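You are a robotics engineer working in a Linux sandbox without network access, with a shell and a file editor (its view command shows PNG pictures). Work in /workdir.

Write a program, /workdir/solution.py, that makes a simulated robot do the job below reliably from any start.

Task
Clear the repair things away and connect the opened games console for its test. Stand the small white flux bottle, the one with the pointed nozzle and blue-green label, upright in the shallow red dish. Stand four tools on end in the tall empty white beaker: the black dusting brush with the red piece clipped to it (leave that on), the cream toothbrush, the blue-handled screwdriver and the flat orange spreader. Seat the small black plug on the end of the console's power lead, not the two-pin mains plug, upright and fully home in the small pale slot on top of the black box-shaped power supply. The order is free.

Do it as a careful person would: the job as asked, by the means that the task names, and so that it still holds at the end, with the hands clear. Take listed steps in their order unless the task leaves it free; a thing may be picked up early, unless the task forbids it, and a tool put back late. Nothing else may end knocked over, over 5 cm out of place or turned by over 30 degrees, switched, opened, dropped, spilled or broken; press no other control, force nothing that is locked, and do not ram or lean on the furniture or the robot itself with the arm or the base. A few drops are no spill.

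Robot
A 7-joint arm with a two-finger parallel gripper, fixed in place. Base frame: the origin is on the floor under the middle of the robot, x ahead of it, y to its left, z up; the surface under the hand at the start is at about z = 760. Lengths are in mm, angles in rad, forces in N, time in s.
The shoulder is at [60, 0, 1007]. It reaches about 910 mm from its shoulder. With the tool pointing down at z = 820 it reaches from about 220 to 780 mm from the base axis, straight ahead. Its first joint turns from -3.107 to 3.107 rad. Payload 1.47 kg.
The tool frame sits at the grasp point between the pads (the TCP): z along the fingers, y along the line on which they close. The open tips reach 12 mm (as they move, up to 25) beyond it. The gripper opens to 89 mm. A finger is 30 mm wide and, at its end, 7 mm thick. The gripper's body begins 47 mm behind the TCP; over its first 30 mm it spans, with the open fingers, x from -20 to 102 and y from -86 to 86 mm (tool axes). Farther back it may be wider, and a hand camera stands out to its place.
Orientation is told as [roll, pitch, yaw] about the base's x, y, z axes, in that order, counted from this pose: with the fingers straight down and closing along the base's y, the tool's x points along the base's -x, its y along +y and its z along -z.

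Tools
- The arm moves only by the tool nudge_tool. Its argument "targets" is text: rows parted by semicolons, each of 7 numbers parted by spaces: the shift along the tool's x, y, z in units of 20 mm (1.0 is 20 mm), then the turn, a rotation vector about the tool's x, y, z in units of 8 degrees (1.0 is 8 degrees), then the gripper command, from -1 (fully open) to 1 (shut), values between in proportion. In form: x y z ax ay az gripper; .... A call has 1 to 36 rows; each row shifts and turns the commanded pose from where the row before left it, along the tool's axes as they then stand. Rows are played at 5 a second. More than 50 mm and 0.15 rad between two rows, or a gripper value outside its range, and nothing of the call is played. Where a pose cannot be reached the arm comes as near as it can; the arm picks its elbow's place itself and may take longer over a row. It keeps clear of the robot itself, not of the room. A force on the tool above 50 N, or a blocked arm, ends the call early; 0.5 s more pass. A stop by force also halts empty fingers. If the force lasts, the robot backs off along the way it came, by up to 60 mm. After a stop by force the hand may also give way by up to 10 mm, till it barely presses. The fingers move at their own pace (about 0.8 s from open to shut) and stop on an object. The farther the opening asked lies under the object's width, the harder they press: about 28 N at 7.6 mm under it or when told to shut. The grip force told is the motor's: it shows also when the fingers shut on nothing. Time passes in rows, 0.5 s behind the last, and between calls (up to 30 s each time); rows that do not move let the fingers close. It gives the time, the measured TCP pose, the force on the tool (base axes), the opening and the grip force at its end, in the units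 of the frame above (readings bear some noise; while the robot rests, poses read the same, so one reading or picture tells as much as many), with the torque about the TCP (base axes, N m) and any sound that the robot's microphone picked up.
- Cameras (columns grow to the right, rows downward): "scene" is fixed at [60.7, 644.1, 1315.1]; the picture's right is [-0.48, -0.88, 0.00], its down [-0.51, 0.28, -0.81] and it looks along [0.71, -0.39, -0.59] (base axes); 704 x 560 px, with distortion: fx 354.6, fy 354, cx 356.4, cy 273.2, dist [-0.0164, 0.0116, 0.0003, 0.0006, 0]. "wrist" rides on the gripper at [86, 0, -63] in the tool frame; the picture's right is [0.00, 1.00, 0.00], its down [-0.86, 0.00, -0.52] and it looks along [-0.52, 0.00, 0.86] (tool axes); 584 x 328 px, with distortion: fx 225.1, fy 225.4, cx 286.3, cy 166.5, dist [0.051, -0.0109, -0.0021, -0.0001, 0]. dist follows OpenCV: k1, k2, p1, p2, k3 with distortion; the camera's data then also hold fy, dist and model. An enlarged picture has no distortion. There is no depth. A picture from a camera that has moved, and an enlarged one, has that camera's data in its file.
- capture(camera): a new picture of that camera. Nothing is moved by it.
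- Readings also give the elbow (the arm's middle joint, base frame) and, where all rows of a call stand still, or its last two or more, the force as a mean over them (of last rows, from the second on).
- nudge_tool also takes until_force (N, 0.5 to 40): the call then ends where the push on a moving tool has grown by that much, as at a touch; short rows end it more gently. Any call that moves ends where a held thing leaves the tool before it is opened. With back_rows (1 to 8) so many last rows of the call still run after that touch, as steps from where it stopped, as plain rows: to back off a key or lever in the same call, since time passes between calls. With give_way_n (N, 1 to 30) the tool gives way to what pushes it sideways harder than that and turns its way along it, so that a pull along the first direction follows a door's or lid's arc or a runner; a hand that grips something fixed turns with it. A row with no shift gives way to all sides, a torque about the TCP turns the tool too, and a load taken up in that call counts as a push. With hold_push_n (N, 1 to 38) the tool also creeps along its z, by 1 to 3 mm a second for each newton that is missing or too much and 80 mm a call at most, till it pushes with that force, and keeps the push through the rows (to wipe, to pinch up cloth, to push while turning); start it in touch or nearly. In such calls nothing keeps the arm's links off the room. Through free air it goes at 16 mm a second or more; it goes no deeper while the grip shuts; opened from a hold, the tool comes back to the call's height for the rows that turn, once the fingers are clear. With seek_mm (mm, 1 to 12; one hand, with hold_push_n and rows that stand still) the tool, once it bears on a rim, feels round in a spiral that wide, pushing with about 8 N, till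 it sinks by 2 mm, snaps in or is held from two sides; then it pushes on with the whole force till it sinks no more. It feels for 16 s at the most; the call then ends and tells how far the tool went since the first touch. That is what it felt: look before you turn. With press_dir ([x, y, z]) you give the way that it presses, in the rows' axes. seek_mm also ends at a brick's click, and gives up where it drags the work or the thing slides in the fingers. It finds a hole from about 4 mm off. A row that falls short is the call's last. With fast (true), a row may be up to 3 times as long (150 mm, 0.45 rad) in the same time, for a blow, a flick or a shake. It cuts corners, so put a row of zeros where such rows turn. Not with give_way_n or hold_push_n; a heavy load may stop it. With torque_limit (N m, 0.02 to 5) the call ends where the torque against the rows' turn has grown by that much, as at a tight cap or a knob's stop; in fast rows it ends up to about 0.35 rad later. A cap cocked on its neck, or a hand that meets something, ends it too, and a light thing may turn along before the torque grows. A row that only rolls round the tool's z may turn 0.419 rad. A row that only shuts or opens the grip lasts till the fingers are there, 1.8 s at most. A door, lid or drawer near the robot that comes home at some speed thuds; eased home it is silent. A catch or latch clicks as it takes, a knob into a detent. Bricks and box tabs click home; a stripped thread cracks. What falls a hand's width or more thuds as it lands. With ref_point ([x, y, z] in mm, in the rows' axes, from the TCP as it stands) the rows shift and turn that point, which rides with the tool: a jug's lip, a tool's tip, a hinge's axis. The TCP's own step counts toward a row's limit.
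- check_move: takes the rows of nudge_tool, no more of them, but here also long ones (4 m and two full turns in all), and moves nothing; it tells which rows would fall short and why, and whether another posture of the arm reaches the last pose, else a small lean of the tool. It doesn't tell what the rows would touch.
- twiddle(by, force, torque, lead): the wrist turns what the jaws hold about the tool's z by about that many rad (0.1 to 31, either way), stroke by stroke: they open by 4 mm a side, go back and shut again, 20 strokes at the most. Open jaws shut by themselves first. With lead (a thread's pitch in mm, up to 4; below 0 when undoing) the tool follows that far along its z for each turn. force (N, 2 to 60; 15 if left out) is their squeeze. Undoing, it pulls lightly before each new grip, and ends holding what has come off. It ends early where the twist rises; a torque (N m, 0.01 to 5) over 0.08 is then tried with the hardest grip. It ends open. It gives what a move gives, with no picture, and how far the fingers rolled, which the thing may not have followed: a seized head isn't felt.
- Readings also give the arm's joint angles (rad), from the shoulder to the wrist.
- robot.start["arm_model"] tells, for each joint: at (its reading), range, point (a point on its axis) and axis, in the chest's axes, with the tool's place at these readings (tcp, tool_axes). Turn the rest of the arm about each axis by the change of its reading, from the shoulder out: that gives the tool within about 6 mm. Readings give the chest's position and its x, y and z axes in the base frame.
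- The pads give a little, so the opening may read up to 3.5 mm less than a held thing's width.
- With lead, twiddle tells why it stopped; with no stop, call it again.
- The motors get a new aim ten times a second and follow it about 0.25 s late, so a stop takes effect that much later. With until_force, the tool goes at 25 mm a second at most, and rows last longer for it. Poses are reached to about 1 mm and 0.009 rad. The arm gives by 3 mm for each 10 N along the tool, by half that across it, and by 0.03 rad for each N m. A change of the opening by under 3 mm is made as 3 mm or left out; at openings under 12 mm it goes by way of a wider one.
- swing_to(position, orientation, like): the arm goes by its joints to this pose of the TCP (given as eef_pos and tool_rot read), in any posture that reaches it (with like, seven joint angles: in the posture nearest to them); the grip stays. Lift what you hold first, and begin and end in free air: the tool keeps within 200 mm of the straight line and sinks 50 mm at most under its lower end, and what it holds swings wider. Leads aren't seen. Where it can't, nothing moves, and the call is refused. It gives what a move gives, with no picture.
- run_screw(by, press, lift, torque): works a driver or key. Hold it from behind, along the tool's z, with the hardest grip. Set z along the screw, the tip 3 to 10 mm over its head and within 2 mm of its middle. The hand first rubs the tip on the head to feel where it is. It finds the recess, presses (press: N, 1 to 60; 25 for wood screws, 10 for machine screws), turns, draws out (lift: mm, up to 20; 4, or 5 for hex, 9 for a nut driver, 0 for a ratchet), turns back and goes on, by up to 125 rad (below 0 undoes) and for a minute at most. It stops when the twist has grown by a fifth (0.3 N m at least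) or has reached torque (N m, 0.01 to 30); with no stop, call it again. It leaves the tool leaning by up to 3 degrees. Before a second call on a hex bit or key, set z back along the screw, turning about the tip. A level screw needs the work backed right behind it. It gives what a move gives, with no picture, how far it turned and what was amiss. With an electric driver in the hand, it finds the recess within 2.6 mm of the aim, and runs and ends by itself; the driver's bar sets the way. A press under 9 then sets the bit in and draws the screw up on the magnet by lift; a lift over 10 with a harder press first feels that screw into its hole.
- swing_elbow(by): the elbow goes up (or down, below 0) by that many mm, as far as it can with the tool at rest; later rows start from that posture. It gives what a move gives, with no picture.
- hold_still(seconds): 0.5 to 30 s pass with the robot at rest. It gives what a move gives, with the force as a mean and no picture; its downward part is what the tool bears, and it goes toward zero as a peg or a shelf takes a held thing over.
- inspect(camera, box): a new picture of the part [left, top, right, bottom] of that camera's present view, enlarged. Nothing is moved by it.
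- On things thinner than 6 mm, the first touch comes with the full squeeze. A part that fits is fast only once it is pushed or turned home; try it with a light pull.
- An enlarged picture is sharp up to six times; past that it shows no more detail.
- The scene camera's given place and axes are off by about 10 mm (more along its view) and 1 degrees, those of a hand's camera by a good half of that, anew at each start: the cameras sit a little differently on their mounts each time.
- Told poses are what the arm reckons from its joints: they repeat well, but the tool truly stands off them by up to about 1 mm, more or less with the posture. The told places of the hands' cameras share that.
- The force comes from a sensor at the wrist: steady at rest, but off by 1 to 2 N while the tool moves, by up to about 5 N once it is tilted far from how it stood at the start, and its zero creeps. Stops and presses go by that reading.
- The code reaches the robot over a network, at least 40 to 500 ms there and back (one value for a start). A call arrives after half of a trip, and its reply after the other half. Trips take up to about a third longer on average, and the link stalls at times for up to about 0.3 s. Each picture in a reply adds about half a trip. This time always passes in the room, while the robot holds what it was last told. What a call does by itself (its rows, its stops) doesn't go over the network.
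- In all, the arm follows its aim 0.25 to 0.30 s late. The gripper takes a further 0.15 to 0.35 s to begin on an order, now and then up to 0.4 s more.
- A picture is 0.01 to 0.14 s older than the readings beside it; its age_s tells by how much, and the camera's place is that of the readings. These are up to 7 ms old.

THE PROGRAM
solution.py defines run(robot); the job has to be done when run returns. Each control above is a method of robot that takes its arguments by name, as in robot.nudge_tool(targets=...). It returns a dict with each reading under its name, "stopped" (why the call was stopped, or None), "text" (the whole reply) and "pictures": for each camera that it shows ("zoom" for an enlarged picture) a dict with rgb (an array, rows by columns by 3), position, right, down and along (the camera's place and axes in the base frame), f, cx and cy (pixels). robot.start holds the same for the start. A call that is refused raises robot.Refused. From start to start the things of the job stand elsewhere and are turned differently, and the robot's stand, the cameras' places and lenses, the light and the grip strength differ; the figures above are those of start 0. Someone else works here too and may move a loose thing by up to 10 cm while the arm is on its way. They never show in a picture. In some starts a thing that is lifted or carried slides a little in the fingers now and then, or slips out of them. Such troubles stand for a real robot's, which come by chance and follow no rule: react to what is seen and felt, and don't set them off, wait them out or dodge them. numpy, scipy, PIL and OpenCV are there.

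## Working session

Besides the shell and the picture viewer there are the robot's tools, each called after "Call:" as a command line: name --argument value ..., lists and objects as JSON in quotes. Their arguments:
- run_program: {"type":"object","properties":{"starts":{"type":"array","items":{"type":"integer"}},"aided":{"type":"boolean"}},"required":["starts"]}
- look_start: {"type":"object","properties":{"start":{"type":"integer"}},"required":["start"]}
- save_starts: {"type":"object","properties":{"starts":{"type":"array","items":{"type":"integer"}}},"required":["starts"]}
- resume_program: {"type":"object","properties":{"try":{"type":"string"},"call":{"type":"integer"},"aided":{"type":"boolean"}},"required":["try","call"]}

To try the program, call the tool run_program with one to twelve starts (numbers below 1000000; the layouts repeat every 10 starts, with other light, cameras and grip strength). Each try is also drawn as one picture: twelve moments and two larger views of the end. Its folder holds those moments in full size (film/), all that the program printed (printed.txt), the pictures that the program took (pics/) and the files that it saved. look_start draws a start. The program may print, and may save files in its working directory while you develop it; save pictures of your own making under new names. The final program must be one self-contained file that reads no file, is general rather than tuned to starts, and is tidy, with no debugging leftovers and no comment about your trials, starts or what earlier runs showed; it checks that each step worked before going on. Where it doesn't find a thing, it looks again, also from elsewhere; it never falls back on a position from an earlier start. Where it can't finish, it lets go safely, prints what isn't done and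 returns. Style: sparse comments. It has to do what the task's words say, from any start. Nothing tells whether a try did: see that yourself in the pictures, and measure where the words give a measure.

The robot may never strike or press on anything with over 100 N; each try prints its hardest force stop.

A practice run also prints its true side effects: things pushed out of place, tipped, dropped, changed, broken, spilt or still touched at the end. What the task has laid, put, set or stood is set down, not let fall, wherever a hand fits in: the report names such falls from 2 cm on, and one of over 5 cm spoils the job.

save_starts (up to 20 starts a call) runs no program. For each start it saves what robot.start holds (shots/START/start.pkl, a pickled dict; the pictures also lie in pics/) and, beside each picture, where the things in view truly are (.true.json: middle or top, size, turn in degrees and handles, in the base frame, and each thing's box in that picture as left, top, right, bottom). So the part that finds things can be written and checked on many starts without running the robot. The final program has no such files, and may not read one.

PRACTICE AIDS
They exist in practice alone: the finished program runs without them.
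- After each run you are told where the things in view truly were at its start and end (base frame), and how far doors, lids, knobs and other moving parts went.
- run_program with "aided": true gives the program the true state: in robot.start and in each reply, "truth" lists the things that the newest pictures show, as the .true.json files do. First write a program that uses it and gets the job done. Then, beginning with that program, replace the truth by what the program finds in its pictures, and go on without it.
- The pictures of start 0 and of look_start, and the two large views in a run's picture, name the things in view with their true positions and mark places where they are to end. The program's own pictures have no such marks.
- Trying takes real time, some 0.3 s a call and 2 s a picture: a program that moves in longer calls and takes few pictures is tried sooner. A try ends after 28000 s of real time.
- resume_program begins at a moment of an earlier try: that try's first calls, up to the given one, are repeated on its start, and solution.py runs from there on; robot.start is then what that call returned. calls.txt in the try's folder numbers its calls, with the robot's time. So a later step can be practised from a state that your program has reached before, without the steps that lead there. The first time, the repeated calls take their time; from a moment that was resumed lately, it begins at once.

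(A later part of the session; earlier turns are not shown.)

View /workdir/v/sc0.png

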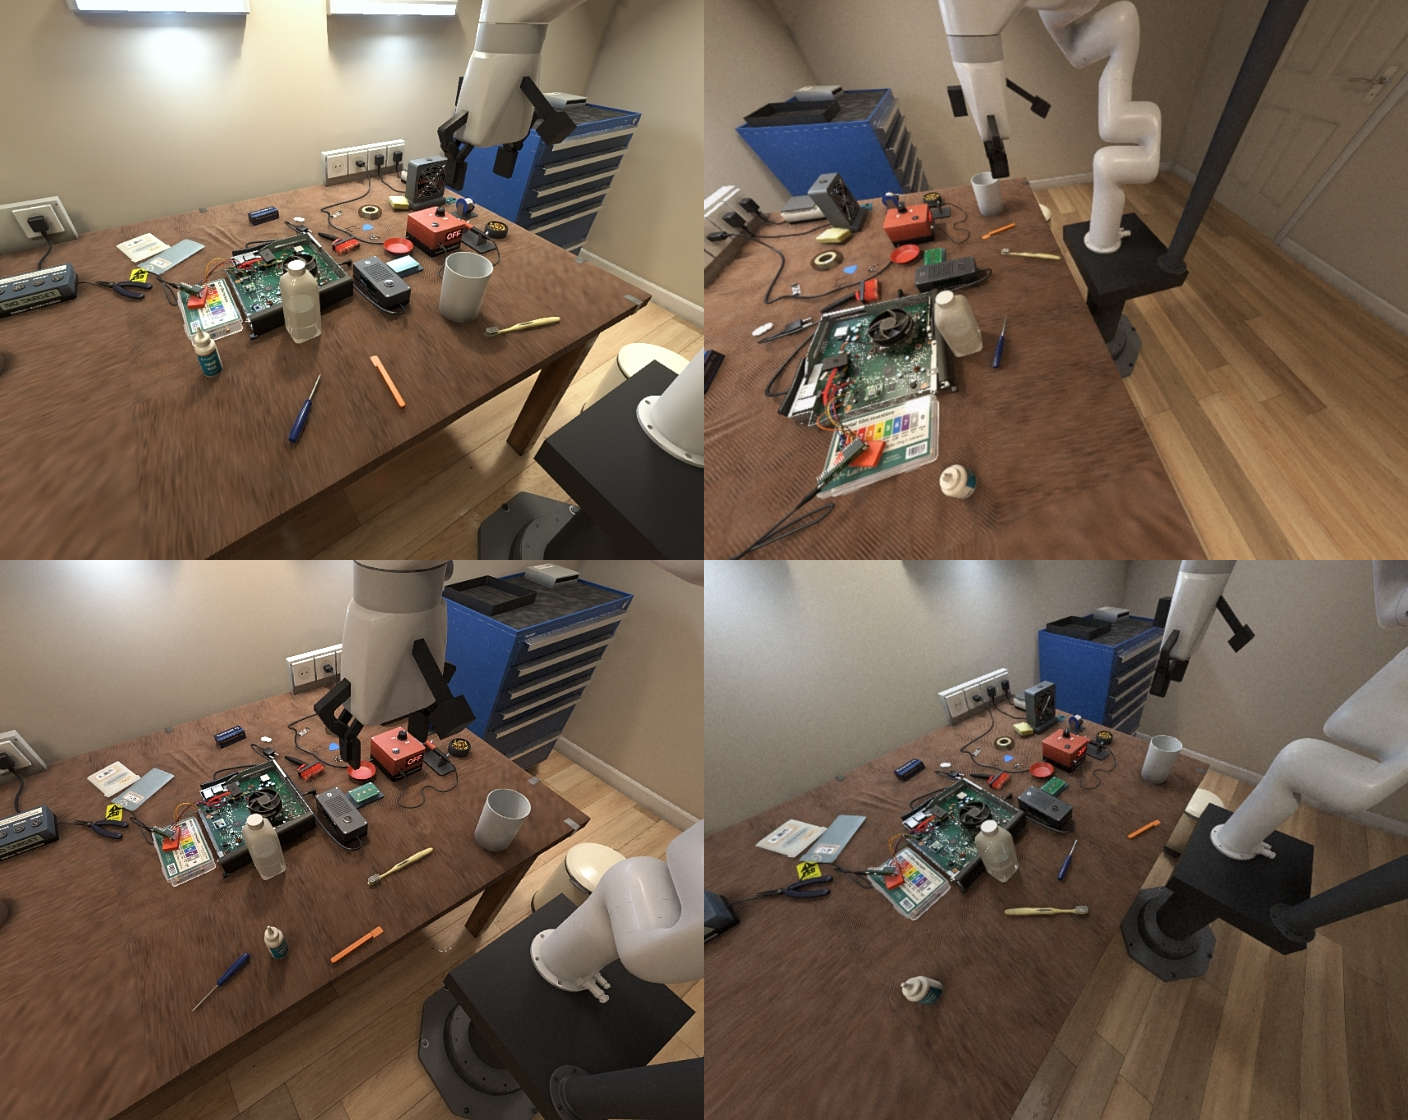

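View /workdir/v/wr.png

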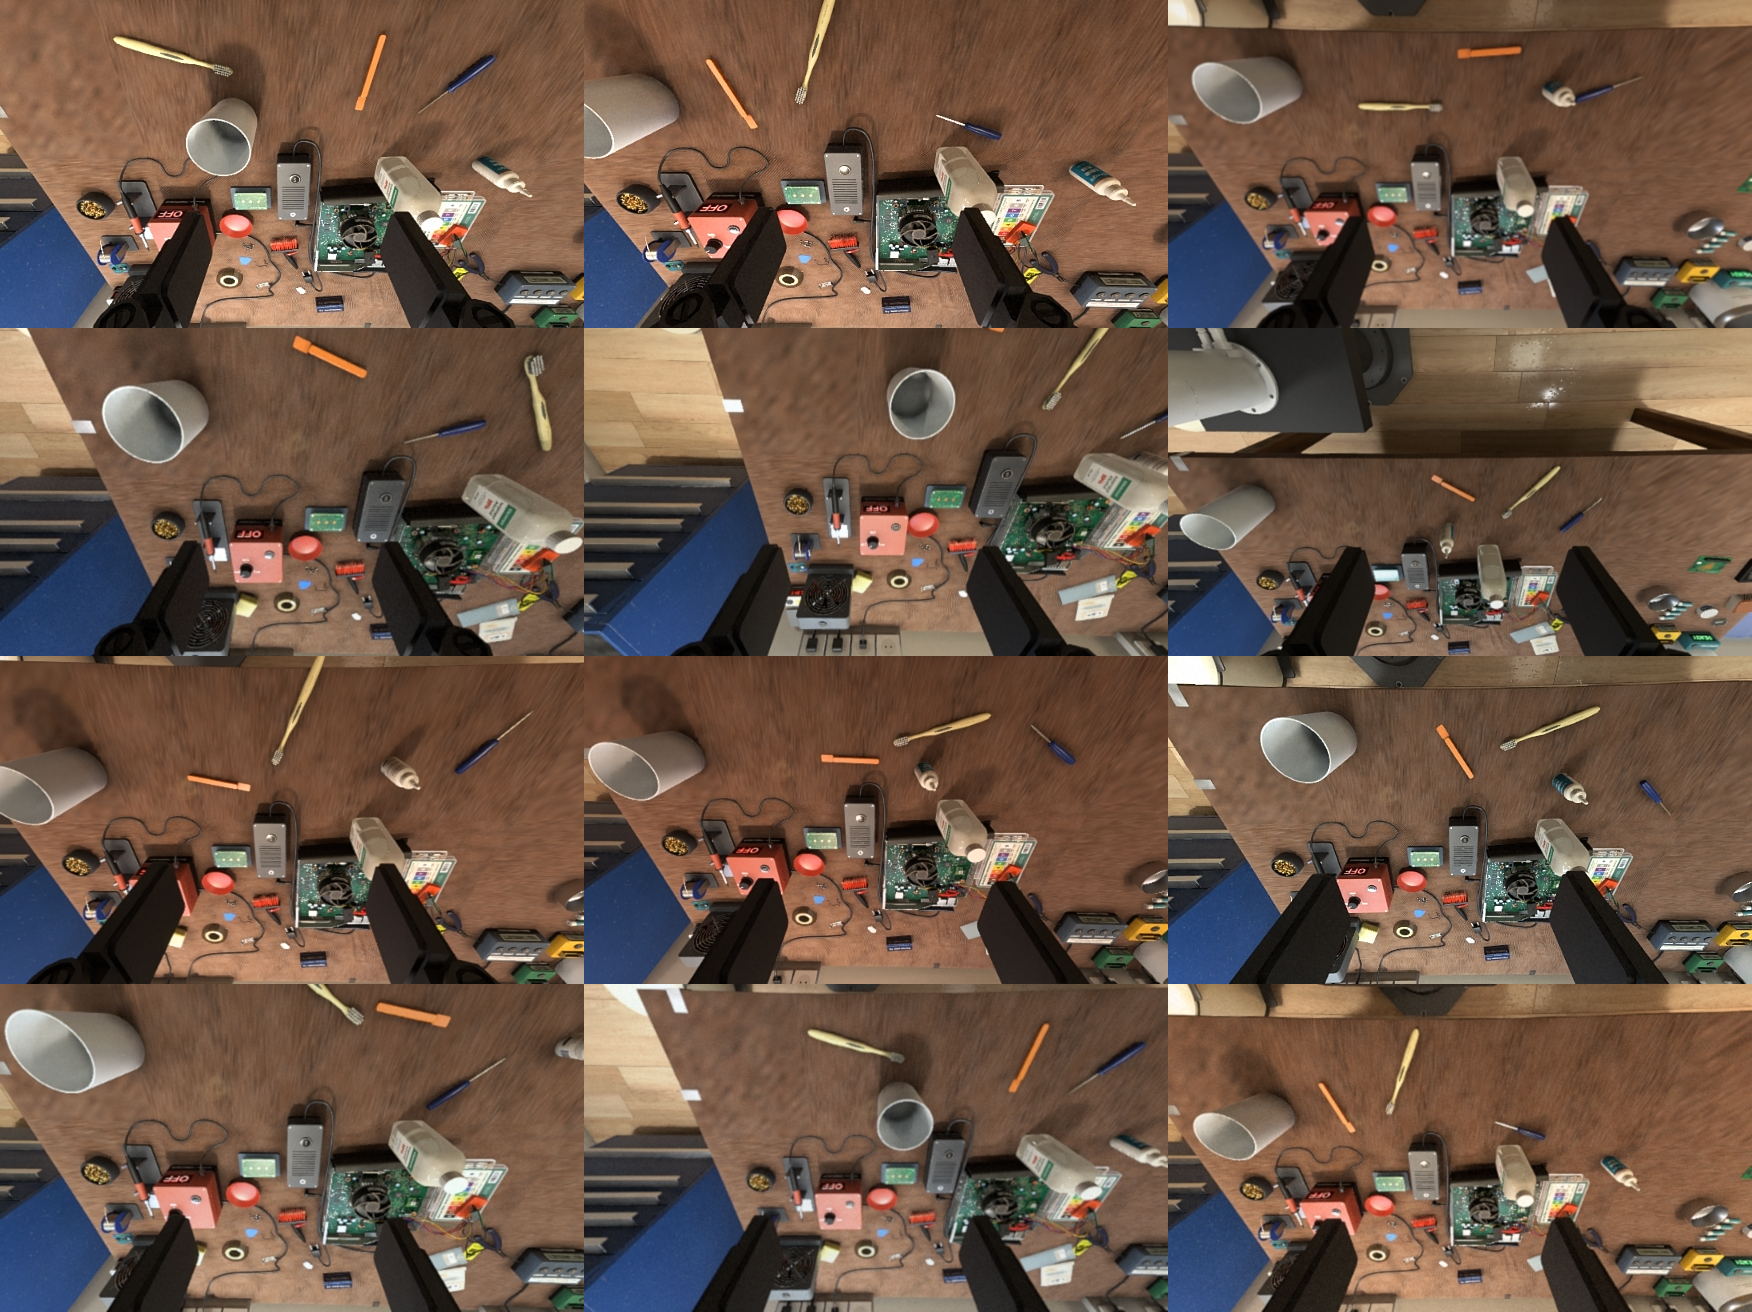

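```bash
cd /workdir; cat > dev/lib0.py <<'E'
import numpy as np, cv2, pickle, time
from scipy.spatial.transform import Rotation as Rot
R0=np.diag([-1.,1,-1])
def rot_of(rpy): return Rot.from_euler('xyz',rpy).as_matrix()@R0
def rpy_of(R): return Rot.from_matrix(R@R0.T).as_euler('xyz')
def rv(v): return Rot.from_rotvec(v).as_matrix()
def Rz(a): return rv([0,0,a])
def Ry(a): return rv([0,a,0])
def Rx(a): return rv([a,0,0])
D=np.pi/180
class A:
    def __init__(s,robot):
        s.r=robot; s.g=-1; s.upd(robot.start); s.n=0
    def upd(s,o):
        s.o=o
        if 'eef_pos' in o:
            s.p=np.array(o['eef_pos'],float); s.R=rot_of(o['tool_rot'])
        return o
    def rows(s,p,R,step=40,ang=.14,p0=None,R0_=None):
        p0=s.p if p0 is None else p0; Ra=s.R if R0_ is None else R0_
        w=Rot.from_matrix(Ra.T@R).as_rotvec()
        n=max(1,int(np.ceil(max(np.linalg.norm(p-p0)/step,np.linalg.norm(w)/ang))))
        out=[]
        for i in range(n):
            Ri=Ra@rv(w*i/n)
            out.append(list(Ri.T@(p-p0)/n/20)+list(w/n/(8*D))+[s.g])
        return out
    def play(s,rows,**k):
        for i in range(0,len(rows),36):
            o=s.upd(s.r.nudge_tool(targets='; '.join(' '.join('%.4f'%v for v in r) for r in rows[i:i+36]),**k))
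            if o['stopped']: print('STOP',o['stopped']); break
        return o
    def go(s,p,R=None,step=40,**k):
        R=s.R if R is None else R
        p=np.array(p,float)
        o=s.play(s.rows(p,R,step),**k)
        print('go',p.round(1),'err',(s.p-p).round(1),np.round(Rot.from_matrix(s.R@R.T).as_rotvec(),3),'F',o['wrist_force'],'gap',o['finger_gap'],'q',o['joint angles'],'t',o['time'])
        return o
    def grip(s,g):
        s.g=g; o=s.play([[0]*6+[g]]*2); print('grip',g,o['finger_gap'],o['grip_force']); return o
    def swing(s,p,R,like=None):
        k={} if like is None else dict(like=list(like))
        o=s.upd(s.r.swing_to(position=list(map(float,p)),orientation=list(map(float,rpy_of(R))),**k))
        print('swing',np.round(p,1),'err',(s.p-p).round(1),'q',o['joint angles'],'t',o['time'],o['stopped'])
        return o
    def save(s,name,pic):
        cv2.imwrite(name+'.png',pic['rgb'][...,::-1]); pickle.dump(dict(pic,tcp=s.p,R=s.R),open(name+'.pkl','wb'))
    def zoom(s,name,P,half,cam='wrist'):
        pic=s.r.capture(camera=cam)['pictures'][cam]
        s.save(name+'_full',pic)
        u,v=proj(pic,P)
        h,w=pic['rgb'].shape[:2]
        box=[int(max(0,u-half)),int(max(0,v-half*h/w)),int(min(w,u+half)),int(min(h,v+half*h/w))]
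        o=s.r.inspect(camera=cam,box=box)
        z=o['pictures']['zoom']; s.save(name,z); print(name,box,z['rgb'].shape,z['f'],z['cx'],z['cy'],[k for k in z])
def proj(pic,P):
    d=np.array(P,float)-pic['position']
    x,y,z=d@pic['right'],d@pic['down'],d@pic['along']
    return pic['cx']+pic['f']*x/z,pic['cy']+pic['f']*y/z
def truth(o): return {t['name']:t for t in (o['truth']['things'] if isinstance(o['truth'],dict) else o['truth'])}
E
cat dev/lib0.py > solution.py; cat >> solution.py <<'E'
def run(robot):
    a=A(robot)
    print(robot.start['truth'])
    T=truth(robot.start)
    plug=np.array(T['console lead plug']['centre']); psu=np.array(T['console power supply']['centre']); br=np.array(T['dusting brush']['centre'])
    o=a.go([500,250,1000],R0); print(o['text']); print(list(o['pictures']), list(o))
    a.go(plug+[20,-20,130],R0)
    a.zoom('a_plug',plug,50); a.zoom('a_slot',psu+[0,0,25],120); a.zoom('a_wide',plug,200)
    a.go(psu+[60,0,100],R0)
    a.zoom('b_slot',psu+[0,0,25],60);a.zoom('b_plug',plug,50);a.zoom('b_psu',psu,200)
    a.go(plug+[-10,-20,130],R0)
    a.go(plug+[-10,-20,130],Rz(-90*D)@R0)
    a.zoom('c_plug',plug,50); a.zoom('c_brush',br,150)
    a.go(plug+[-10,-20,130],Rz(90*D)@R0@np.eye(3)) if 0 else None
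    a.go(plug+[-10,-20,130],R0)
    a.go(br+[-40,0,150],Ry(-20*D)@R0)
    a.zoom('d_brush',br,110)
    a.zoom('e_plug',plug,58,'scene')
    a.zoom('e_brush',br,58,'scene')
E
```

```text
(no output)
```

Call:
run_program --starts '[4]' --aided true

```text
start 4: the program crashed; ended at 7 s after 6 calls; force stops 0; side effects: none; picture: runs/002_start4/film.png
truly, at the start (base frame, mm): flux bottle middle [505.0, 557.0, 803.0], turned 111.0 degrees; screw dish top [690.0, 110.0, 764.0], turned -90.0 degrees; dusting brush middle [818.0, 241.0, 769.0], turned -81.0 degrees; water beaker middle [371.0, 43.0, 825.0], turned 10.0 degrees; toothbrush middle [309.0, 340.0, 767.0], turned 162.0 degrees; torx screwdriver middle [420.0, 539.0, 767.0], turned -53.0 degrees; paste spreader middle [257.0, 131.0, 764.0], turned 79.0 degrees; console lead plug middle [688.0, 277.0, 771.0], turned -89.0 degrees; console power supply middle [560.0, 255.0, 784.0], turned 180.0 degrees; soldering station power key middle [640.0, 28.0, 846.0], slid to -0.0 (shut 0.0, open 2.0); soldering iron lead middle [530.0, -6.0, 769.0]; temperature dial middle [682.0, -24.0, 853.0], turned to -120.0 degrees (shut -120.0, open 120.0)
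truly, at the end (base frame, mm): flux bottle middle [505.0, 557.0, 803.0], turned 111.0 degrees; screw dish top [690.0, 110.0, 764.0], turned -90.0 degrees; dusting brush middle [818.0, 241.0, 769.0], turned -81.0 degrees; water beaker middle [371.0, 43.0, 825.0], turned 10.0 degrees; toothbrush middle [309.0, 340.0, 767.0], turned 162.0 degrees; torx screwdriver middle [420.0, 539.0, 767.0], turned -53.0 degrees; paste spreader middle [257.0, 131.0, 764.0], turned 79.0 degrees; console lead plug middle [688.0, 277.0, 771.0], turned -89.0 degrees; console power supply middle [560.0, 255.0, 784.0], turned 180.0 degrees; power brick cord middle [698.0, 312.0, 781.0]; keycap puller middle [791.0, 257.0, 780.0], turned -81.0 degrees; cooling fan rotor middle [675.0, 413.0, 813.0], turned to -0.0 degrees (shut 0.0, open 360.0); case screw middle [778.0, 143.0, 763.0], turned -100.0 degrees; case screw middle [774.0, 134.0, 763.0], turned -80.0 degrees; practice board middle [605.0, 155.0, 770.0], turned -90.0 degrees; case screw middle [787.0, 141.0, 763.0], turned -95.0 degrees
truly, parts that move: soldering station power key slides from 0 (shut) to 2 (open) mm: -0 at the start, -0 to -0 on the way, -0 at the end; temperature dial turns from -120 (shut) to 120 (open) degrees: -120 at the start, -120 to -120 on the way, -120 at the end; 12 V key slides from 0 (shut) to 2 (open) mm: -0 at the start, -0 to -0 on the way, -0 at the end; cooling fan rotor turns from 0 (shut) to 360 (open) degrees: -0 at the start, -0 to -0 on the way, -0 at the end
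0.0, 48.0], 'yaw': 180.0, 'tilt': 0, 'foot_top_z': [760.0, 808.0]}, {'name': 'soldering station power key', 'centre': [640.0, 28.0, 846.0], 'handles': [[640.0, 28.0, 847.0]], 'moves': 'slides', 'axis': [0.0, 0.0, -1.0], 'now': -0.0, 'shut_open': [0.0, 2.0]}, {'name': 'soldering iron lead', 'centre': [530.0, -6.0, 769.0], 'corners': [[598.0, 32.0, 800.0], [514.0, 83.0, 762.0], [505.0, -98.0, 764.0], [562.0, -115.0, 798.0]], 'top_z': 800.0}, {'name': 'temperature dial', 'centre': [682.0, -24.0, 853.0], 'handles': [[682.0, -24.0, 855.0]], 'moves': 'turns', 'axis': [0.0, 0.0, -1.0], 'pivot': [682.0, -24.0, 850.0], 'now': -120.0, 'shut_open': [-120.0, 120.0]}]
go [ 500.  250. 1000.] err [-0.2  0.2 -0.9] [-0.004  0.002  0.   ] F [-0.1, 0.0, 0.1] gap 88.8 q [1.44, 0.18, -0.993, 1.822, 0.157, 1.227, -2.74] t 2.6
time: 2.6
eef_pos: [499.8, 250.2, 999.1]
tool_rot: [-0.004, 0.002, 0.0]
wrist_force: [-0.1, 0.0, 0.1]
torque: [0.0, -0.02, 0.0]
finger_gap: 88.8
grip_force: 0.0
joint angles: [1.44, 0.18, -0.993, 1.822, 0.157, 1.227, -2.74]
elbow: [114.0, 74.0, 1290.0]
joints allow a turn about the tool's z of: [6.283, -0.349]
chest position: [-0.1, 0.2, 1006.9]
chest axes: [[1.0, 0.0001, 0.0], [-0.0001, 1.0, 0.0], [0.0, 0.0, 1.0]]
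[] ['stopped', 'text', 'time', 'eef_pos', 'tool_rot', 'wrist_force', 'torque', 'finger_gap', 'grip_force', 'joint angles', 'elbow', "joints allow a turn about the tool's z of", 'chest position', 'chest axes', 'truth', 'pictures']
go [708. 257. 901.] err [0.1 1.1 2.6] [0.002 0.    0.   ] F [0.0, 0.0, 0.1] gap 88.8 q [0.639, 1.054, -0.695, 0.745, 0.595, 1.482, -2.953] t 5.5
a_plug [256, 88, 356, 144] (327, 584, 3) 1321.3 177.3 456.9 ['position', 'right', 'down', 'along', 'f', 'cx', 'cy', 'age_s', 'rgb']
Traceback (most recent call last):
  File "solution.py", line 68, in run
    a.zoom('a_plug',plug,50); a.zoom('a_slot',psu+[0,0,25],120); a.zoom('a_wide',plug,200)
                              ~~~~~~^^^^^^^^^^^^^^^^^^^^^^^^^^^
  File "solution.py", line 54, in zoom
    o=s.r.inspect(camera=cam,box=box)
Refused: -61 is not a number from 0 to 328
```

```bash
cd /workdir; ls runs/002_start4 runs/002_start4/*; cat runs/002_start4/calls.txt
python3 - <<'E'
s=open('dev/lib0.py').read()
s=s.replace("""        box=[int(max""","""        u=np.clip(u,half,w-half); v=np.clip(v,half*h/w,h-half*h/w)
        box=[int(max""")
open('dev/lib0.py','w').write(s)
E
cat dev/lib0.py > solution.py; cat >> solution.py <<'E'
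def run(robot):
    a=A(robot)
    T=truth(robot.start)
    plug=np.array(T['console lead plug']['centre']); psu=np.array(T['console power supply']['centre']); br=np.array(T['dusting brush']['centre'])
    o=a.go([500,250,1000],R0)
    a.go(psu+[60,0,100],R0)
    a.zoom('b_slot',psu+[45,0,25],60);a.zoom('b_psu',psu,200)
    a.go(plug+[20,-20,100],R0)
    a.zoom('a_plug',plug,50); a.zoom('a_wide',plug,150)
    print(a.o['truth'])
    a.go(plug+[-10,-20,100],Rz(-90*D)@R0)
    a.zoom('c_plug',plug,50); a.zoom('c_brush',br,150)
    a.go(plug+[-30,-20,100],Rz(-180*D)@R0)
    a.zoom('f_plug',plug,50); a.zoom('f_brush',br,150)
    a.go(plug+[-10,-20,100],Rz(-270*D)@R0)
    a.zoom('g_plug',plug,50); a.zoom('g_brush',br,150)
    a.go(plug+[-30,-20,100],Rz(-180*D)@R0)
    a.go(br+[-50,0,120],Ry(-30*D)@Rz(-180*D)@R0)
    a.zoom('d_brush',br,110)
    print(a.o['truth'])
    a.zoom('e_plug',plug,58,'scene')
    a.zoom('e_brush',br,58,'scene')
E
```

```text
runs/002_start4/a_plug.pkl
runs/002_start4/a_plug.png
runs/002_start4/a_plug_full.pkl
runs/002_start4/a_plug_full.png
runs/002_start4/a_slot_full.pkl
runs/002_start4/a_slot_full.png
runs/002_start4/calls.txt
runs/002_start4/film.png
runs/002_start4/printed.txt
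runs/002_start4/solution.py

runs/002_start4:
a_plug.pkl
a_plug.png
a_plug_full.pkl
a_plug_full.png
a_slot_full.pkl
a_slot_full.png
calls.txt
film
film.png
pics
printed.txt
solution.py

runs/002_start4/film:
00_0s.png
01_0s.png
02_0s.png
03_5s.png
04_5s.png
05_5s.png
06_5s.png
07_5s.png
08_5s.png
09_7s.png
10_7s.png
11_7s.png

runs/002_start4/pics:
000_scene.json
000_scene.png
000_wrist.json
000_wrist.png
004_wrist.json
004_wrist.png
005_zoom.json
005_zoom.png
006_wrist.json
006_wrist.png
1 2.6 s nudge_tool
2 5.5 s nudge_tool
3 5.8 s capture
4 6.3 s inspect
5 6.7 s capture
```

Call:
run_program --starts '[4]' --aided true

```text
start 4: the program ran to its end; ended at 34 s after 34 calls; force stops 0; side effects: none; picture: runs/003_start4/film.png
truly, at the start (base frame, mm): flux bottle middle [505.0, 557.0, 803.0], turned 111.0 degrees; screw dish top [690.0, 110.0, 764.0], turned -90.0 degrees; dusting brush middle [818.0, 241.0, 769.0], turned -81.0 degrees; water beaker middle [371.0, 43.0, 825.0], turned 10.0 degrees; toothbrush middle [309.0, 340.0, 767.0], turned 162.0 degrees; torx screwdriver middle [420.0, 539.0, 767.0], turned -53.0 degrees; paste spreader middle [257.0, 131.0, 764.0], turned 79.0 degrees; console lead plug middle [688.0, 277.0, 771.0], turned -89.0 degrees; console power supply middle [560.0, 255.0, 784.0], turned 180.0 degrees; soldering station power key middle [640.0, 28.0, 846.0], slid to -0.0 (shut 0.0, open 2.0); soldering iron lead middle [530.0, -6.0, 769.0]; temperature dial middle [682.0, -24.0, 853.0], turned to -120.0 degrees (shut -120.0, open 120.0)
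truly, at the end (base frame, mm): flux bottle middle [505.0, 557.0, 803.0], turned 111.0 degrees; screw dish top [690.0, 110.0, 764.0], turned -90.0 degrees; dusting brush middle [818.0, 241.0, 769.0], turned -81.0 degrees; water beaker middle [371.0, 43.0, 825.0], turned 10.0 degrees; toothbrush middle [309.0, 340.0, 767.0], turned 162.0 degrees; torx screwdriver middle [420.0, 539.0, 767.0], turned -53.0 degrees; paste spreader middle [257.0, 131.0, 764.0], turned 79.0 degrees; console lead plug middle [688.0, 277.0, 771.0], turned -89.0 degrees; console power supply middle [560.0, 255.0, 784.0], turned 180.0 degrees; keycap puller middle [791.0, 257.0, 780.0], turned -81.0 degrees; power brick cord middle [698.0, 312.0, 781.0]; case screw middle [778.0, 143.0, 763.0], turned -100.0 degrees; case screw middle [787.0, 141.0, 763.0], turned -95.0 degrees; case screw middle [774.0, 134.0, 763.0], turned -80.0 degrees; case screw middle [794.0, 135.0, 763.0], turned -90.0 degrees; case screw middle [783.0, 133.0, 763.0], turned -80.0 degrees
truly, parts that move: soldering station power key slides from 0 (shut) to 2 (open) mm: -0 at the start, -0 to -0 on the way, -0 at the end; temperature dial turns from -120 (shut) to 120 (open) degrees: -120 at the start, -120 to -120 on the way, -120 at the end; 12 V key slides from 0 (shut) to 2 (open) mm: -0 at the start, -0 to -0 on the way, -0 at the end; cooling fan rotor turns from 0 (shut) to 360 (open) degrees: -0 at the start, -0 to -0 on the way, -0 at the end
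], 'yaw': 111.0, 'tilt': 0, 'foot_top_z': [760.0, 846.0]}, {'name': 'screw dish', 'top': [690.0, 110.0, 764.0], 'size': [51.0, 51.0], 'yaw': -90.0}, {'name': 'dusting brush', 'centre': [818.0, 241.0, 769.0], 'size': [77.0, 132.0, 19.0], 'yaw': -81.0, 'tilt': 0, 'foot_top_z': [760.0, 779.0]}, {'name': 'water beaker', 'centre': [371.0, 43.0, 825.0], 'size': [96.0, 94.0, 130.0], 'yaw': 10.0, 'tilt': 0, 'foot_top_z': [760.0, 890.0]}, {'name': 'toothbrush', 'centre': [309.0, 340.0, 767.0], 'size': [189.0, 16.0, 15.0], 'yaw': 162.0, 'tilt': 0, 'foot_top_z': [760.0, 775.0]}, {'name': 'torx screwdriver', 'centre': [420.0, 539.0, 767.0], 'size': [131.0, 17.0, 15.0], 'yaw': -53.0, 'tilt': 0, 'foot_top_z': [760.0, 775.0]}, {'name': 'paste spreader', 'centre': [257.0, 131.0, 764.0], 'size': [125.0, 15.0, 9.0], 'yaw': 79.0, 'tilt': 0, 'foot_top_z': [760.0, 769.0]}, {'name': 'console lead plug', 'centre': [688.0, 277.0, 771.0], 'size': [27.0, 11.0, 19.0], 'yaw': -89.0, 'tilt': 11, 'foot_top_z': [759.0, 783.0]}, {'name': 'console power supply', 'centre': [560.0, 255.0, 784.0], 'size': [156.0, 70.0, 48.0], 'yaw': 180.0, 'tilt': 0, 'foot_top_z': [760.0, 808.0]}, {'name': 'keycap puller', 'centre': [791.0, 257.0, 780.0], 'size': [33.0, 8.0, 10.0], 'yaw': -81.0, 'tilt': 0, 'foot_top_z': [775.0, 784.0]}, {'name': 'power brick cord', 'centre': [698.0, 312.0, 781.0], 'corners': [[970.0, 330.0, 773.0], [968.0, 344.0, 783.0], [446.0, 294.0, 793.0], [448.0, 263.0, 783.0]], 'top_z': 793.0}, {'name': 'twist tie', 'centre': [852.0, 177.0, 761.0], 'size': [12.0, 32.0, 3.0], 'yaw': -90.0, 'tilt': 0, 'foot_top_z': [760.0, 763.0]}, {'name': 'twist tie', 'centre': [866.0, 163.0, 761.0], 'size': [40.0, 29.0, 3.0], 'yaw': -90.0, 'tilt': 1, 'foot_top_z': [760.0, 763.0]}, {'name': 'console power lead', 'centre':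 [834.0, 368.0, 770.0], 'corners': [[914.0, 444.0, 768.0], [858.0, 493.0, 791.0], [688.0, 290.0, 776.0], [688.0, 290.0, 776.0]], 'top_z': 791.0}, {'name': 'screw dish', 'centre': [690.0, 110.0, 770.0], 'size': [84.0, 82.0, 19.0], 'yaw': -90.0, 'tilt': 0, 'foot_top_z': [760.0, 779.0]}, {'name': 'opening pick', 'centre': [850.0, 119.0, 760.0], 'size': [37.0, 35.0, 1.0], 'yaw': -90.0, 'tilt': 0, 'foot_top_z': [760.0, 761.0]}]
e_plug [308, 245, 424, 338] (563, 704, 3) 1739.1 293.8 170.9 ['position', 'right', 'down', 'along', 'f', 'cx', 'cy', 'age_s', 'rgb']
e_brush [299, 223, 415, 316] (563, 704, 3) 1739.1 348.7 303.9 ['position', 'right', 'down', 'along', 'f', 'cx', 'cy', 'age_s', 'rgb']
```

```bash
cd /workdir; cut -c1-260 runs/003_start4/printed.txt; cat > dev/mont.py <<'E'
import sys,cv2,numpy as np
out=sys.argv[1]; nc=int(sys.argv[2]); fs=sys.argv[3:]
ims=[cv2.imread(f) for f in fs]
H=max(i.shape[0] for i in ims); W=max(i.shape[1] for i in ims)
nr=-(-len(ims)//nc); M=np.zeros((nr*H,nc*W,3),np.uint8)
for k,(i,f) in enumerate(zip(ims,fs)):
    i=i.copy(); cv2.putText(i,f.split('/')[-1][:-4],(4,14),0,.5,(0,255,255),1)
    M[k//nc*H:k//nc*H+i.shape[0],k%nc*W:k%nc*W+i.shape[1]]=i
cv2.imwrite(out,M)
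E
cd runs/003_start4; python3 ../../dev/mont.py ../../v/m.png 3 b_slot.png b_psu.png a_wide.png a_plug.png c_plug.png f_plug.png g_plug.png c_brush.png f_brush.png g_brush.png d_brush.png d_brush_full.png
```

```text
go [ 500.  250. 1000.] err [-0.2  0.2 -0.9] [-0.004  0.002  0.   ] F [-0.1, 0.0, 0.1] gap 88.8 q [1.44, 0.18, -0.993, 1.822, 0.157, 1.227, -2.74] t 2.6
go [620. 255. 884.] err [ 0.9 -0.1  0.7] [ 0.002  0.003 -0.   ] F [0.0, 0.1, 0.6] gap 88.8 q [0.998, 0.724, -0.798, 1.47, 0.541, 1.18, -3.025] t 4.5
b_slot [224, 115, 344, 183] (327, 584, 3) 1088.6 302.9 247.6 ['position', 'right', 'down', 'along', 'f', 'cx', 'cy', 'age_s', 'rgb']
b_psu [84, 0, 484, 224] (327, 584, 3) 336.3 295.0 241.5 ['position', 'right', 'down', 'along', 'f', 'cx', 'cy', 'age_s', 'rgb']
go [708. 257. 871.] err [-0.4  0.3  2.7] [ 0.005 -0.004  0.   ] F [0.1, 0.1, 0.1] gap 88.8 q [0.665, 1.04, -0.663, 0.862, 0.576, 1.381, -2.974] t 8.6
a_plug [259, 100, 359, 156] (327, 584, 3) 1320.3 159.9 387.4 ['position', 'right', 'down', 'along', 'f', 'cx', 'cy', 'age_s', 'rgb']
a_wide [159, 44, 459, 213] (327, 584, 3) 442.2 249.5 236.1 ['position', 'right', 'down', 'along', 'f', 'cx', 'cy', 'age_s', 'rgb']
[{'name': 'flux bottle', 'centre': [505.0, 557.0, 803.0], 'size': [35.0, 35.0, 86.0], 'yaw': 111.0, 'tilt': 0, 'foot_top_z': [760.0, 846.0]}, {'name': 'screw dish', 'top': [690.0, 110.0, 764.0], 'size': [51.0, 51.0], 'yaw': -90.0}, {'name': 'dusting brush', 'c
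go [678. 257. 871.] err [ 0.4  0.1 -1.3] [-0.002 -0.005  0.001] F [0.1, 0.1, 0.7] gap 88.8 q [0.888, 1.0, -0.922, 1.124, 0.757, 1.339, -1.51] t 14.4
c_plug [247, 104, 347, 160] (327, 584, 3) 1319.2 229.7 364.2 ['position', 'right', 'down', 'along', 'f', 'cx', 'cy', 'age_s', 'rgb']
c_brush [284, 85, 584, 254] (327, 584, 3) 439.4 18.8 157.5 ['position', 'right', 'down', 'along', 'f', 'cx', 'cy', 'age_s', 'rgb']
go [658. 257. 871.] err [ 0.1 -0.7 -0.5] [-0.002  0.002 -0.   ] F [-0.1, -0.4, 0.0] gap 88.8 q [1.042, 1.063, -1.157, 1.234, 0.946, 1.401, -0.028] t 19.8
f_plug [210, 90, 310, 146] (327, 584, 3) 1321.3 444.8 445.5 ['position', 'right', 'down', 'along', 'f', 'cx', 'cy', 'age_s', 'rgb']
f_brush [172, 0, 472, 168] (327, 584, 3) 447.9 224.6 322.5 ['position', 'right', 'down', 'along', 'f', 'cx', 'cy', 'age_s', 'rgb']
go [678. 257. 871.] err [ 0.   0.3 -0.9] [0.004 0.    0.   ] F [0.0, -0.3, 0.1] gap 88.8 q [0.981, 1.178, -1.267, 1.093, 1.089, 1.501, 1.536] t 24.8
g_plug [225, 144, 325, 200] (327, 584, 3) 1318.2 357.6 131.4 ['position', 'right', 'down', 'along', 'f', 'cx', 'cy', 'age_s', 'rgb']
g_brush [0, 47, 300, 216] (327, 584, 3) 441.8 545.6 230.3 ['position', 'right', 'down', 'along', 'f', 'cx', 'cy', 'age_s', 'rgb']
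go [658. 257. 871.] err [0.  0.  0.3] [0.002 0.    0.004] F [-0.3, -0.1, 0.2] gap 88.8 q [1.038, 1.047, -1.138, 1.239, 0.929, 1.389, -0.026] t 29.9
go [768. 241. 889.] err [-1.  -1.2  0.1] [-0.006  0.003 -0.002] F [-0.4, -0.2, -0.2] gap 88.8 q [1.086, 1.155, -1.197, 1.333, 1.133, 0.824, -0.141] t 31.5
d_brush [175, 92, 395, 216] (327, 584, 3) 598.0 295.3 196.0 ['position', 'right', 'down', 'along', 'f', 'cx', 'cy', 'age_s', 'rgb']
[{'name': 'flux bottle', 'centre': [505.0, 557.0, 803.0], 'size': [35.0, 35.0, 86.0], 'yaw': 111.0, 'tilt': 0, 'foot_top_z': [760.0, 846.0]}, {'name': 'screw dish', 'top': [690.0, 110.0, 764.0], 'size': [51.0, 51.0], 'yaw': -90.0}, {'name': 'dusting brush', 'c
e_plug [308, 245, 424, 338] (563, 704, 3) 1739.1 293.8 170.9 ['position', 'right', 'down', 'along', 'f', 'cx', 'cy', 'age_s', 'rgb']
e_brush [299, 223, 415, 316] (563, 704, 3) 1739.1 348.7 303.9 ['position', 'right', 'down', 'along', 'f', 'cx', 'cy', 'age_s', 'rgb']
```

View /workdir/v/m.png

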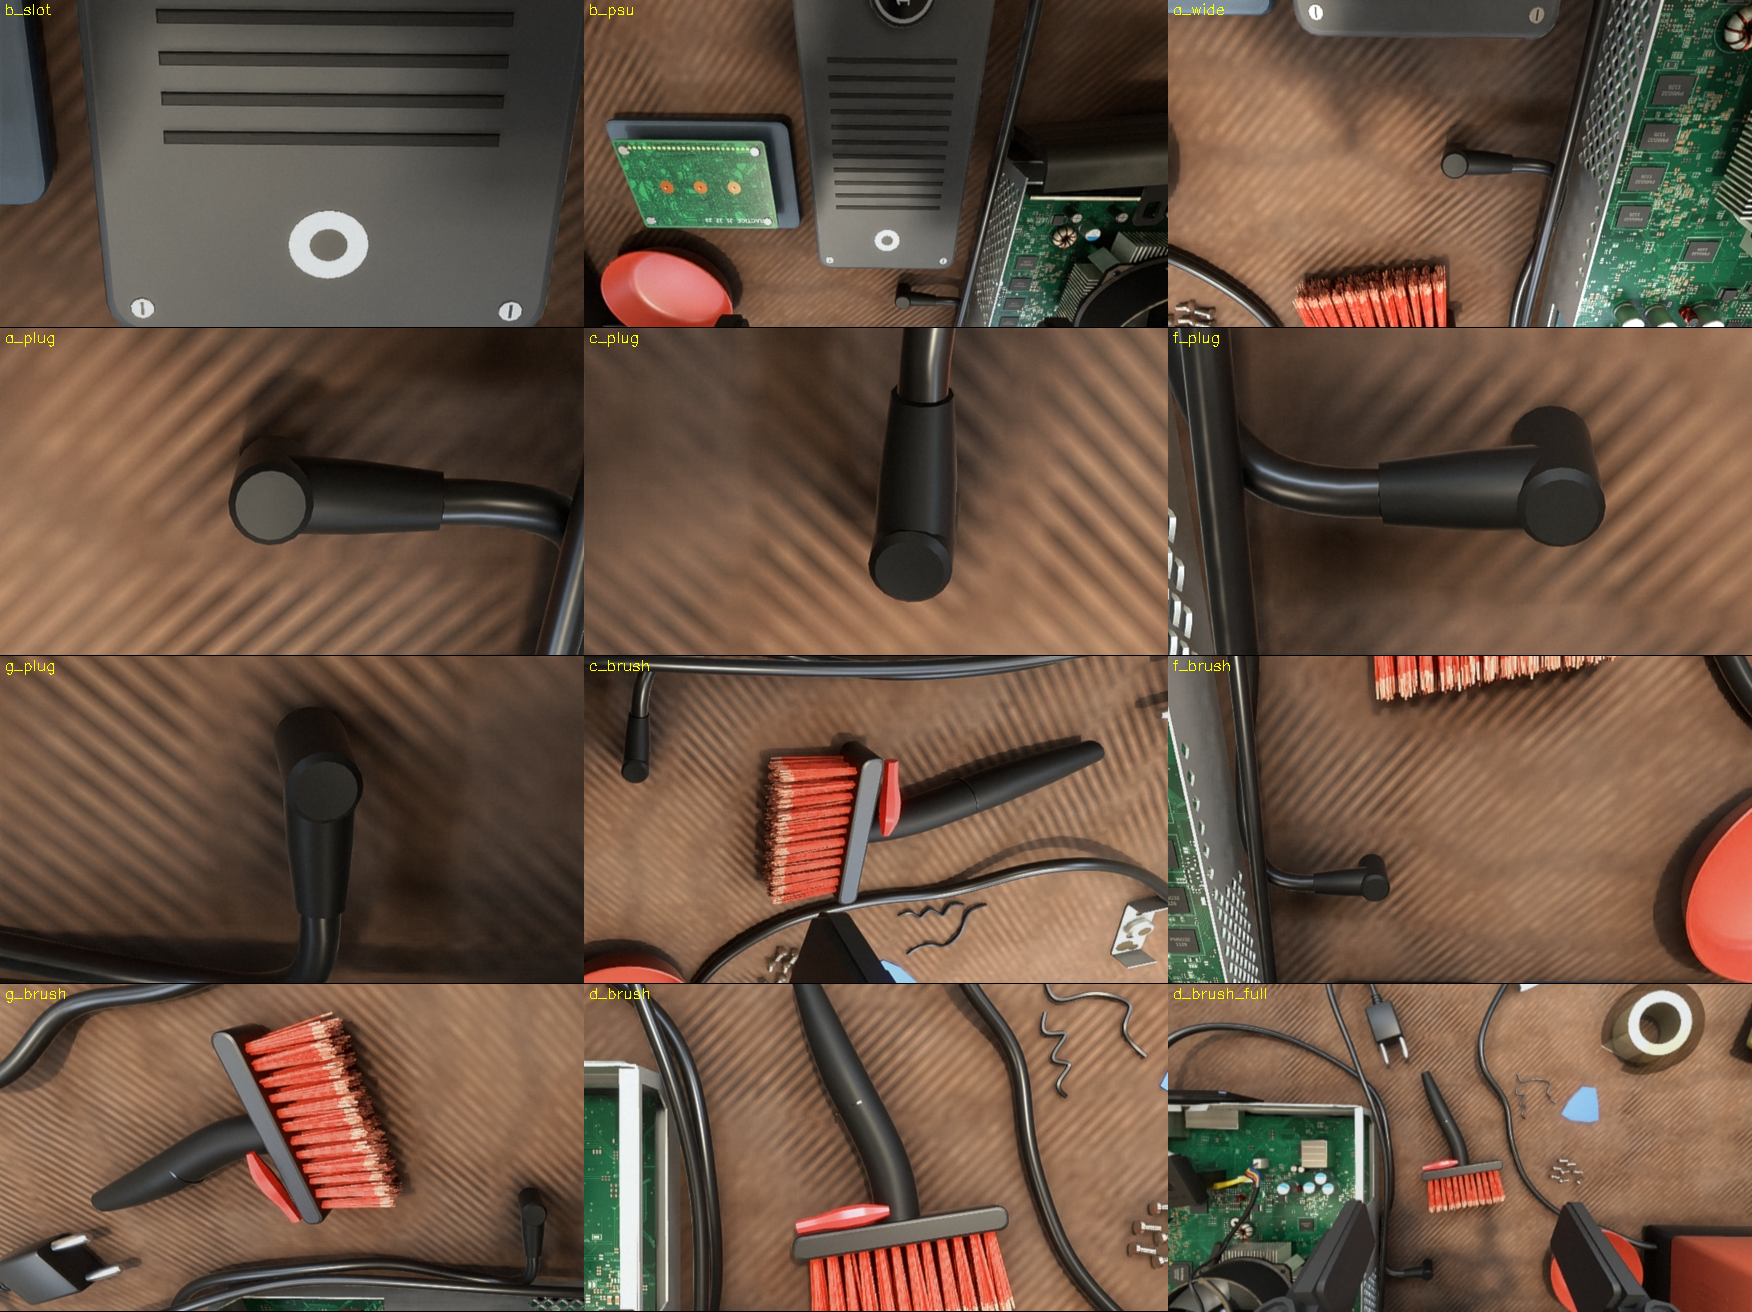

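```bash
cd /workdir; cat >> dev/lib0.py <<'E'
CAM=np.array([86.,0,-63]); CAX=np.array([-.5174,0,.8558])
def look(P,dist,R):
    return np.array(P,float)-R@CAX*dist-R@CAM
E
cat dev/lib0.py > solution.py; cat >> solution.py <<'E'
def run(robot):
    a=A(robot)
    T=truth(robot.start)
    C=lambda n:np.array(T[n]['centre'])
    plug=C('console lead plug'); psu=C('console power supply'); br=C('dusting brush')
    Rm=Rz(180*D)@R0
    a.swing([500,250,1050],Rm,[0.46,0,0,1.5,0,1.5,0.46])
    R=Rz(180*D)@Ry(-25*D)@R0
    R=Ry(20*D)@Rm
    a.go([600,250,1000],R)
    a.go(look(plug,190,R),R); a.zoom('p1',plug,35)
    a.go([620,250,1000],Rm)
    R=Rx(35*D)@Rz(90*D)@R0
    a.go([650,200,1000],R)
    a.go(look(plug,260,R),R); a.zoom('p2',plug,35); a.zoom('p2w',plug,120)
    a.go([620,250,1000],Rm)
    R=Ry(-30*D)@Rm
    sl=psu+[60,0,24]
    a.go(look(sl,130,R),R); a.zoom('s1',sl,50)
    a.go([560,250,1000],Rm)
    a.go(look(sl,150,Rm),Rm); a.zoom('s2',sl,50)
    R=Ry(25*D)@Rm
    a.go(look(sl,170,R),R); a.zoom('s3',sl,50)
    a.go([560,250,1050],Rm)
    R=Ry(-30*D)@Rm
    for n,h,d in(('screw dish',70,200),('flux bottle',70,250),('torx screwdriver',100,200),('toothbrush',150,200),('paste spreader',100,200),('water beaker',100,300)):
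        P=np.array(T[n].get('centre',T[n].get('top')))
        R=Rm if n in('flux bottle','water beaker','torx screwdriver','toothbrush','paste spreader') else Ry(-30*D)@Rm
        if n in('torx screwdriver','toothbrush','paste spreader'): R=Rz((T[n]['yaw']%180+90)*D)@R0
        p=look(P,d,R)
        a.go([p[0],p[1],1050],R); a.go(p,R); a.zoom(n.replace(' ','_'),P,h); a.go([p[0],p[1],1050],R)
E
```

```text
(no output)
```

Call:
run_program --starts '[4]' --aided true

```text
start 4: the program ran to its end; ended at 71 s after 54 calls; force stops 0; side effects: none; picture: runs/004_start4/film.png
truly, at the start (base frame, mm): flux bottle middle [505.0, 557.0, 803.0], turned 111.0 degrees; screw dish top [690.0, 110.0, 764.0], turned -90.0 degrees; dusting brush middle [818.0, 241.0, 769.0], turned -81.0 degrees; water beaker middle [371.0, 43.0, 825.0], turned 10.0 degrees; toothbrush middle [309.0, 340.0, 767.0], turned 162.0 degrees; torx screwdriver middle [420.0, 539.0, 767.0], turned -53.0 degrees; paste spreader middle [257.0, 131.0, 764.0], turned 79.0 degrees; console lead plug middle [688.0, 277.0, 771.0], turned -89.0 degrees; console power supply middle [560.0, 255.0, 784.0], turned 180.0 degrees; soldering station power key middle [640.0, 28.0, 846.0], slid to -0.0 (shut 0.0, open 2.0); soldering iron lead middle [530.0, -6.0, 769.0]; temperature dial middle [682.0, -24.0, 853.0], turned to -120.0 degrees (shut -120.0, open 120.0)
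truly, at the end (base frame, mm): flux bottle middle [505.0, 557.0, 803.0], turned 111.0 degrees; screw dish top [690.0, 110.0, 764.0], turned -90.0 degrees; dusting brush middle [818.0, 241.0, 769.0], turned -81.0 degrees; water beaker middle [371.0, 43.0, 825.0], turned 10.0 degrees; toothbrush middle [309.0, 340.0, 767.0], turned 162.0 degrees; torx screwdriver middle [420.0, 539.0, 767.0], turned -53.0 degrees; paste spreader middle [257.0, 131.0, 764.0], turned 79.0 degrees; console lead plug middle [688.0, 277.0, 771.0], turned -89.0 degrees; console power supply middle [560.0, 255.0, 784.0], turned 180.0 degrees; soldering station power key middle [640.0, 28.0, 846.0], slid to -0.0 (shut 0.0, open 2.0); soldering iron lead middle [530.0, -6.0, 769.0]; temperature dial middle [682.0, -24.0, 853.0], turned to -120.0 degrees (shut -120.0, open 120.0); 12 V key middle [520.0, 258.0, 810.0], slid to -0.0 (shut 0.0, open 2.0); soldering station middle [670.0, 0.0, 802.0], turned -90.0 degrees; practice board middle [605.0, 155.0, 770.0], turned -90.0 degrees; soldering iron middle [657.0, -115.0, 800.0], turned 0.0 degrees
truly, parts that move: soldering station power key slides from 0 (shut) to 2 (open) mm: -0 at the start, -0 to -0 on the way, -0 at the end; temperature dial turns from -120 (shut) to 120 (open) degrees: -120 at the start, -120 to -120 on the way, -120 at the end; 12 V key slides from 0 (shut) to 2 (open) mm: -0 at the start, -0 to -0 on the way, -0 at the end; cooling fan rotor turns from 0 (shut) to 360 (open) degrees: -0 at the start, -0 to -0 on the way, -0 at the end; resistor box lid turns from 0 (shut) to 105 (open) degrees: -0 at the start, -0 to -0 on the way, -0 at the end
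49, 0.993, 0.087, 0.328, -0.159, 1.738, 0.761] t 44.2
go [ 434.   549.5 1050. ] err [ 16.2 -14.   -1.3] [ 0.014 -0.016 -0.085] F [0.1, 0.0, 0.2] gap 88.8 q [0.911, 0.934, 0.147, 0.405, -0.127, 1.787, 0.41] t 46.1
go [434.  549.5 875.2] err [ 0.1 -0.7  0.2] [-0.002 -0.004 -0.002] F [-0.1, -0.1, 0.7] gap 88.8 q [0.831, 0.784, 0.229, 1.187, -0.178, 1.19, 0.415] t 48.0
torx_screwdriver [185, 111, 385, 223] (327, 584, 3) 660.8 295.5 161.9 ['position', 'right', 'down', 'along', 'f', 'cx', 'cy', 'age_s', 'rgb']
go [ 434.   549.5 1050. ] err [  0.   -0.7 -17. ] [ 0.002  0.004 -0.   ] F [-0.1, -0.1, 0.1] gap 88.8 q [0.939, 0.995, 0.183, 0.339, -0.155, 1.813, 0.356] t 51.0
go [ 314.4  356.6 1050. ] err [ 0.8 -0.8  0.6] [-0.002 -0.005  0.004] F [0.1, 0.2, 0.6] gap 88.8 q [0.672, -0.147, 0.258, 1.957, 0.035, 1.328, -0.34] t 53.6
go [314.4 356.6 875.2] err [-0.9  1.1 -0.8] [0.002 0.007 0.004] F [0.1, -0.3, 0.1] gap 88.8 q [0.667, 0.026, 0.284, 2.297, -0.002, 0.822, -0.307] t 55.4
toothbrush [137, 84, 437, 252] (327, 584, 3) 442.0 290.5 160.3 ['position', 'right', 'down', 'along', 'f', 'cx', 'cy', 'age_s', 'rgb']
go [ 314.4  356.6 1050. ] err [-0.7 -0.6 -0.5] [-0.001 -0.002 -0.005] F [0.2, -0.4, -0.1] gap 88.8 q [0.651, -0.15, 0.279, 1.96, 0.04, 1.325, -0.333] t 58.2
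go [ 274.2  127.7 1050. ] err [-0.1  0.5  0.2] [-0.005 -0.003  0.   ] F [-0.2, -0.1, 0.6] gap 88.8 q [0.349, -0.81, 0.129, 2.456, 0.089, 1.492, 0.623] t 61.2
go [274.2 127.7 872.2] err [-0.9  0.5 -0.2] [ 0.002  0.002 -0.002] F [0.1, 0.0, 0.5] gap 88.8 q [0.384, -0.696, 0.171, 2.915, 0.14, 0.922, 0.623] t 63.2
paste_spreader [188, 110, 388, 222] (327, 584, 3) 660.8 287.0 164.8 ['position', 'right', 'down', 'along', 'f', 'cx', 'cy', 'age_s', 'rgb']
go [ 274.2  127.7 1050. ] err [ 0.7 -0.1  0.6] [ 0.004 -0.004 -0.002] F [-0.3, 0.1, 0.3] gap 88.8 q [0.349, -0.815, 0.12, 2.457, 0.091, 1.489, 0.62] t 65.9
go [ 440.2   43.  1050. ] err [ 1.   0.  -0.8] [ 0.002  0.001 -0.002] F [-0.2, 0.4, 0.5] gap 88.8 q [0.278, -0.326, -0.141, 2.131, -0.045, 1.335, 0.155] t 67.9
go [ 440.2   43.  1018.7] err [-0.7  0.4 -0.3] [-0.007  0.005  0.007] F [-0.1, 0.3, 0.4] gap 88.8 q [0.276, -0.323, -0.138, 2.215, -0.054, 1.251, 0.155] t 68.9
water_beaker [186, 110, 386, 222] (327, 584, 3) 660.8 292.7 164.8 ['position', 'right', 'down', 'along', 'f', 'cx', 'cy', 'age_s', 'rgb']
go [ 440.2   43.  1050. ] err [-0.1  0.2  0.2] [ 0.     0.    -0.002] F [-0.3, -0.4, 0.0] gap 88.8 q [0.272, -0.332, -0.136, 2.133, -0.045, 1.337, 0.155] t 70.9
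```

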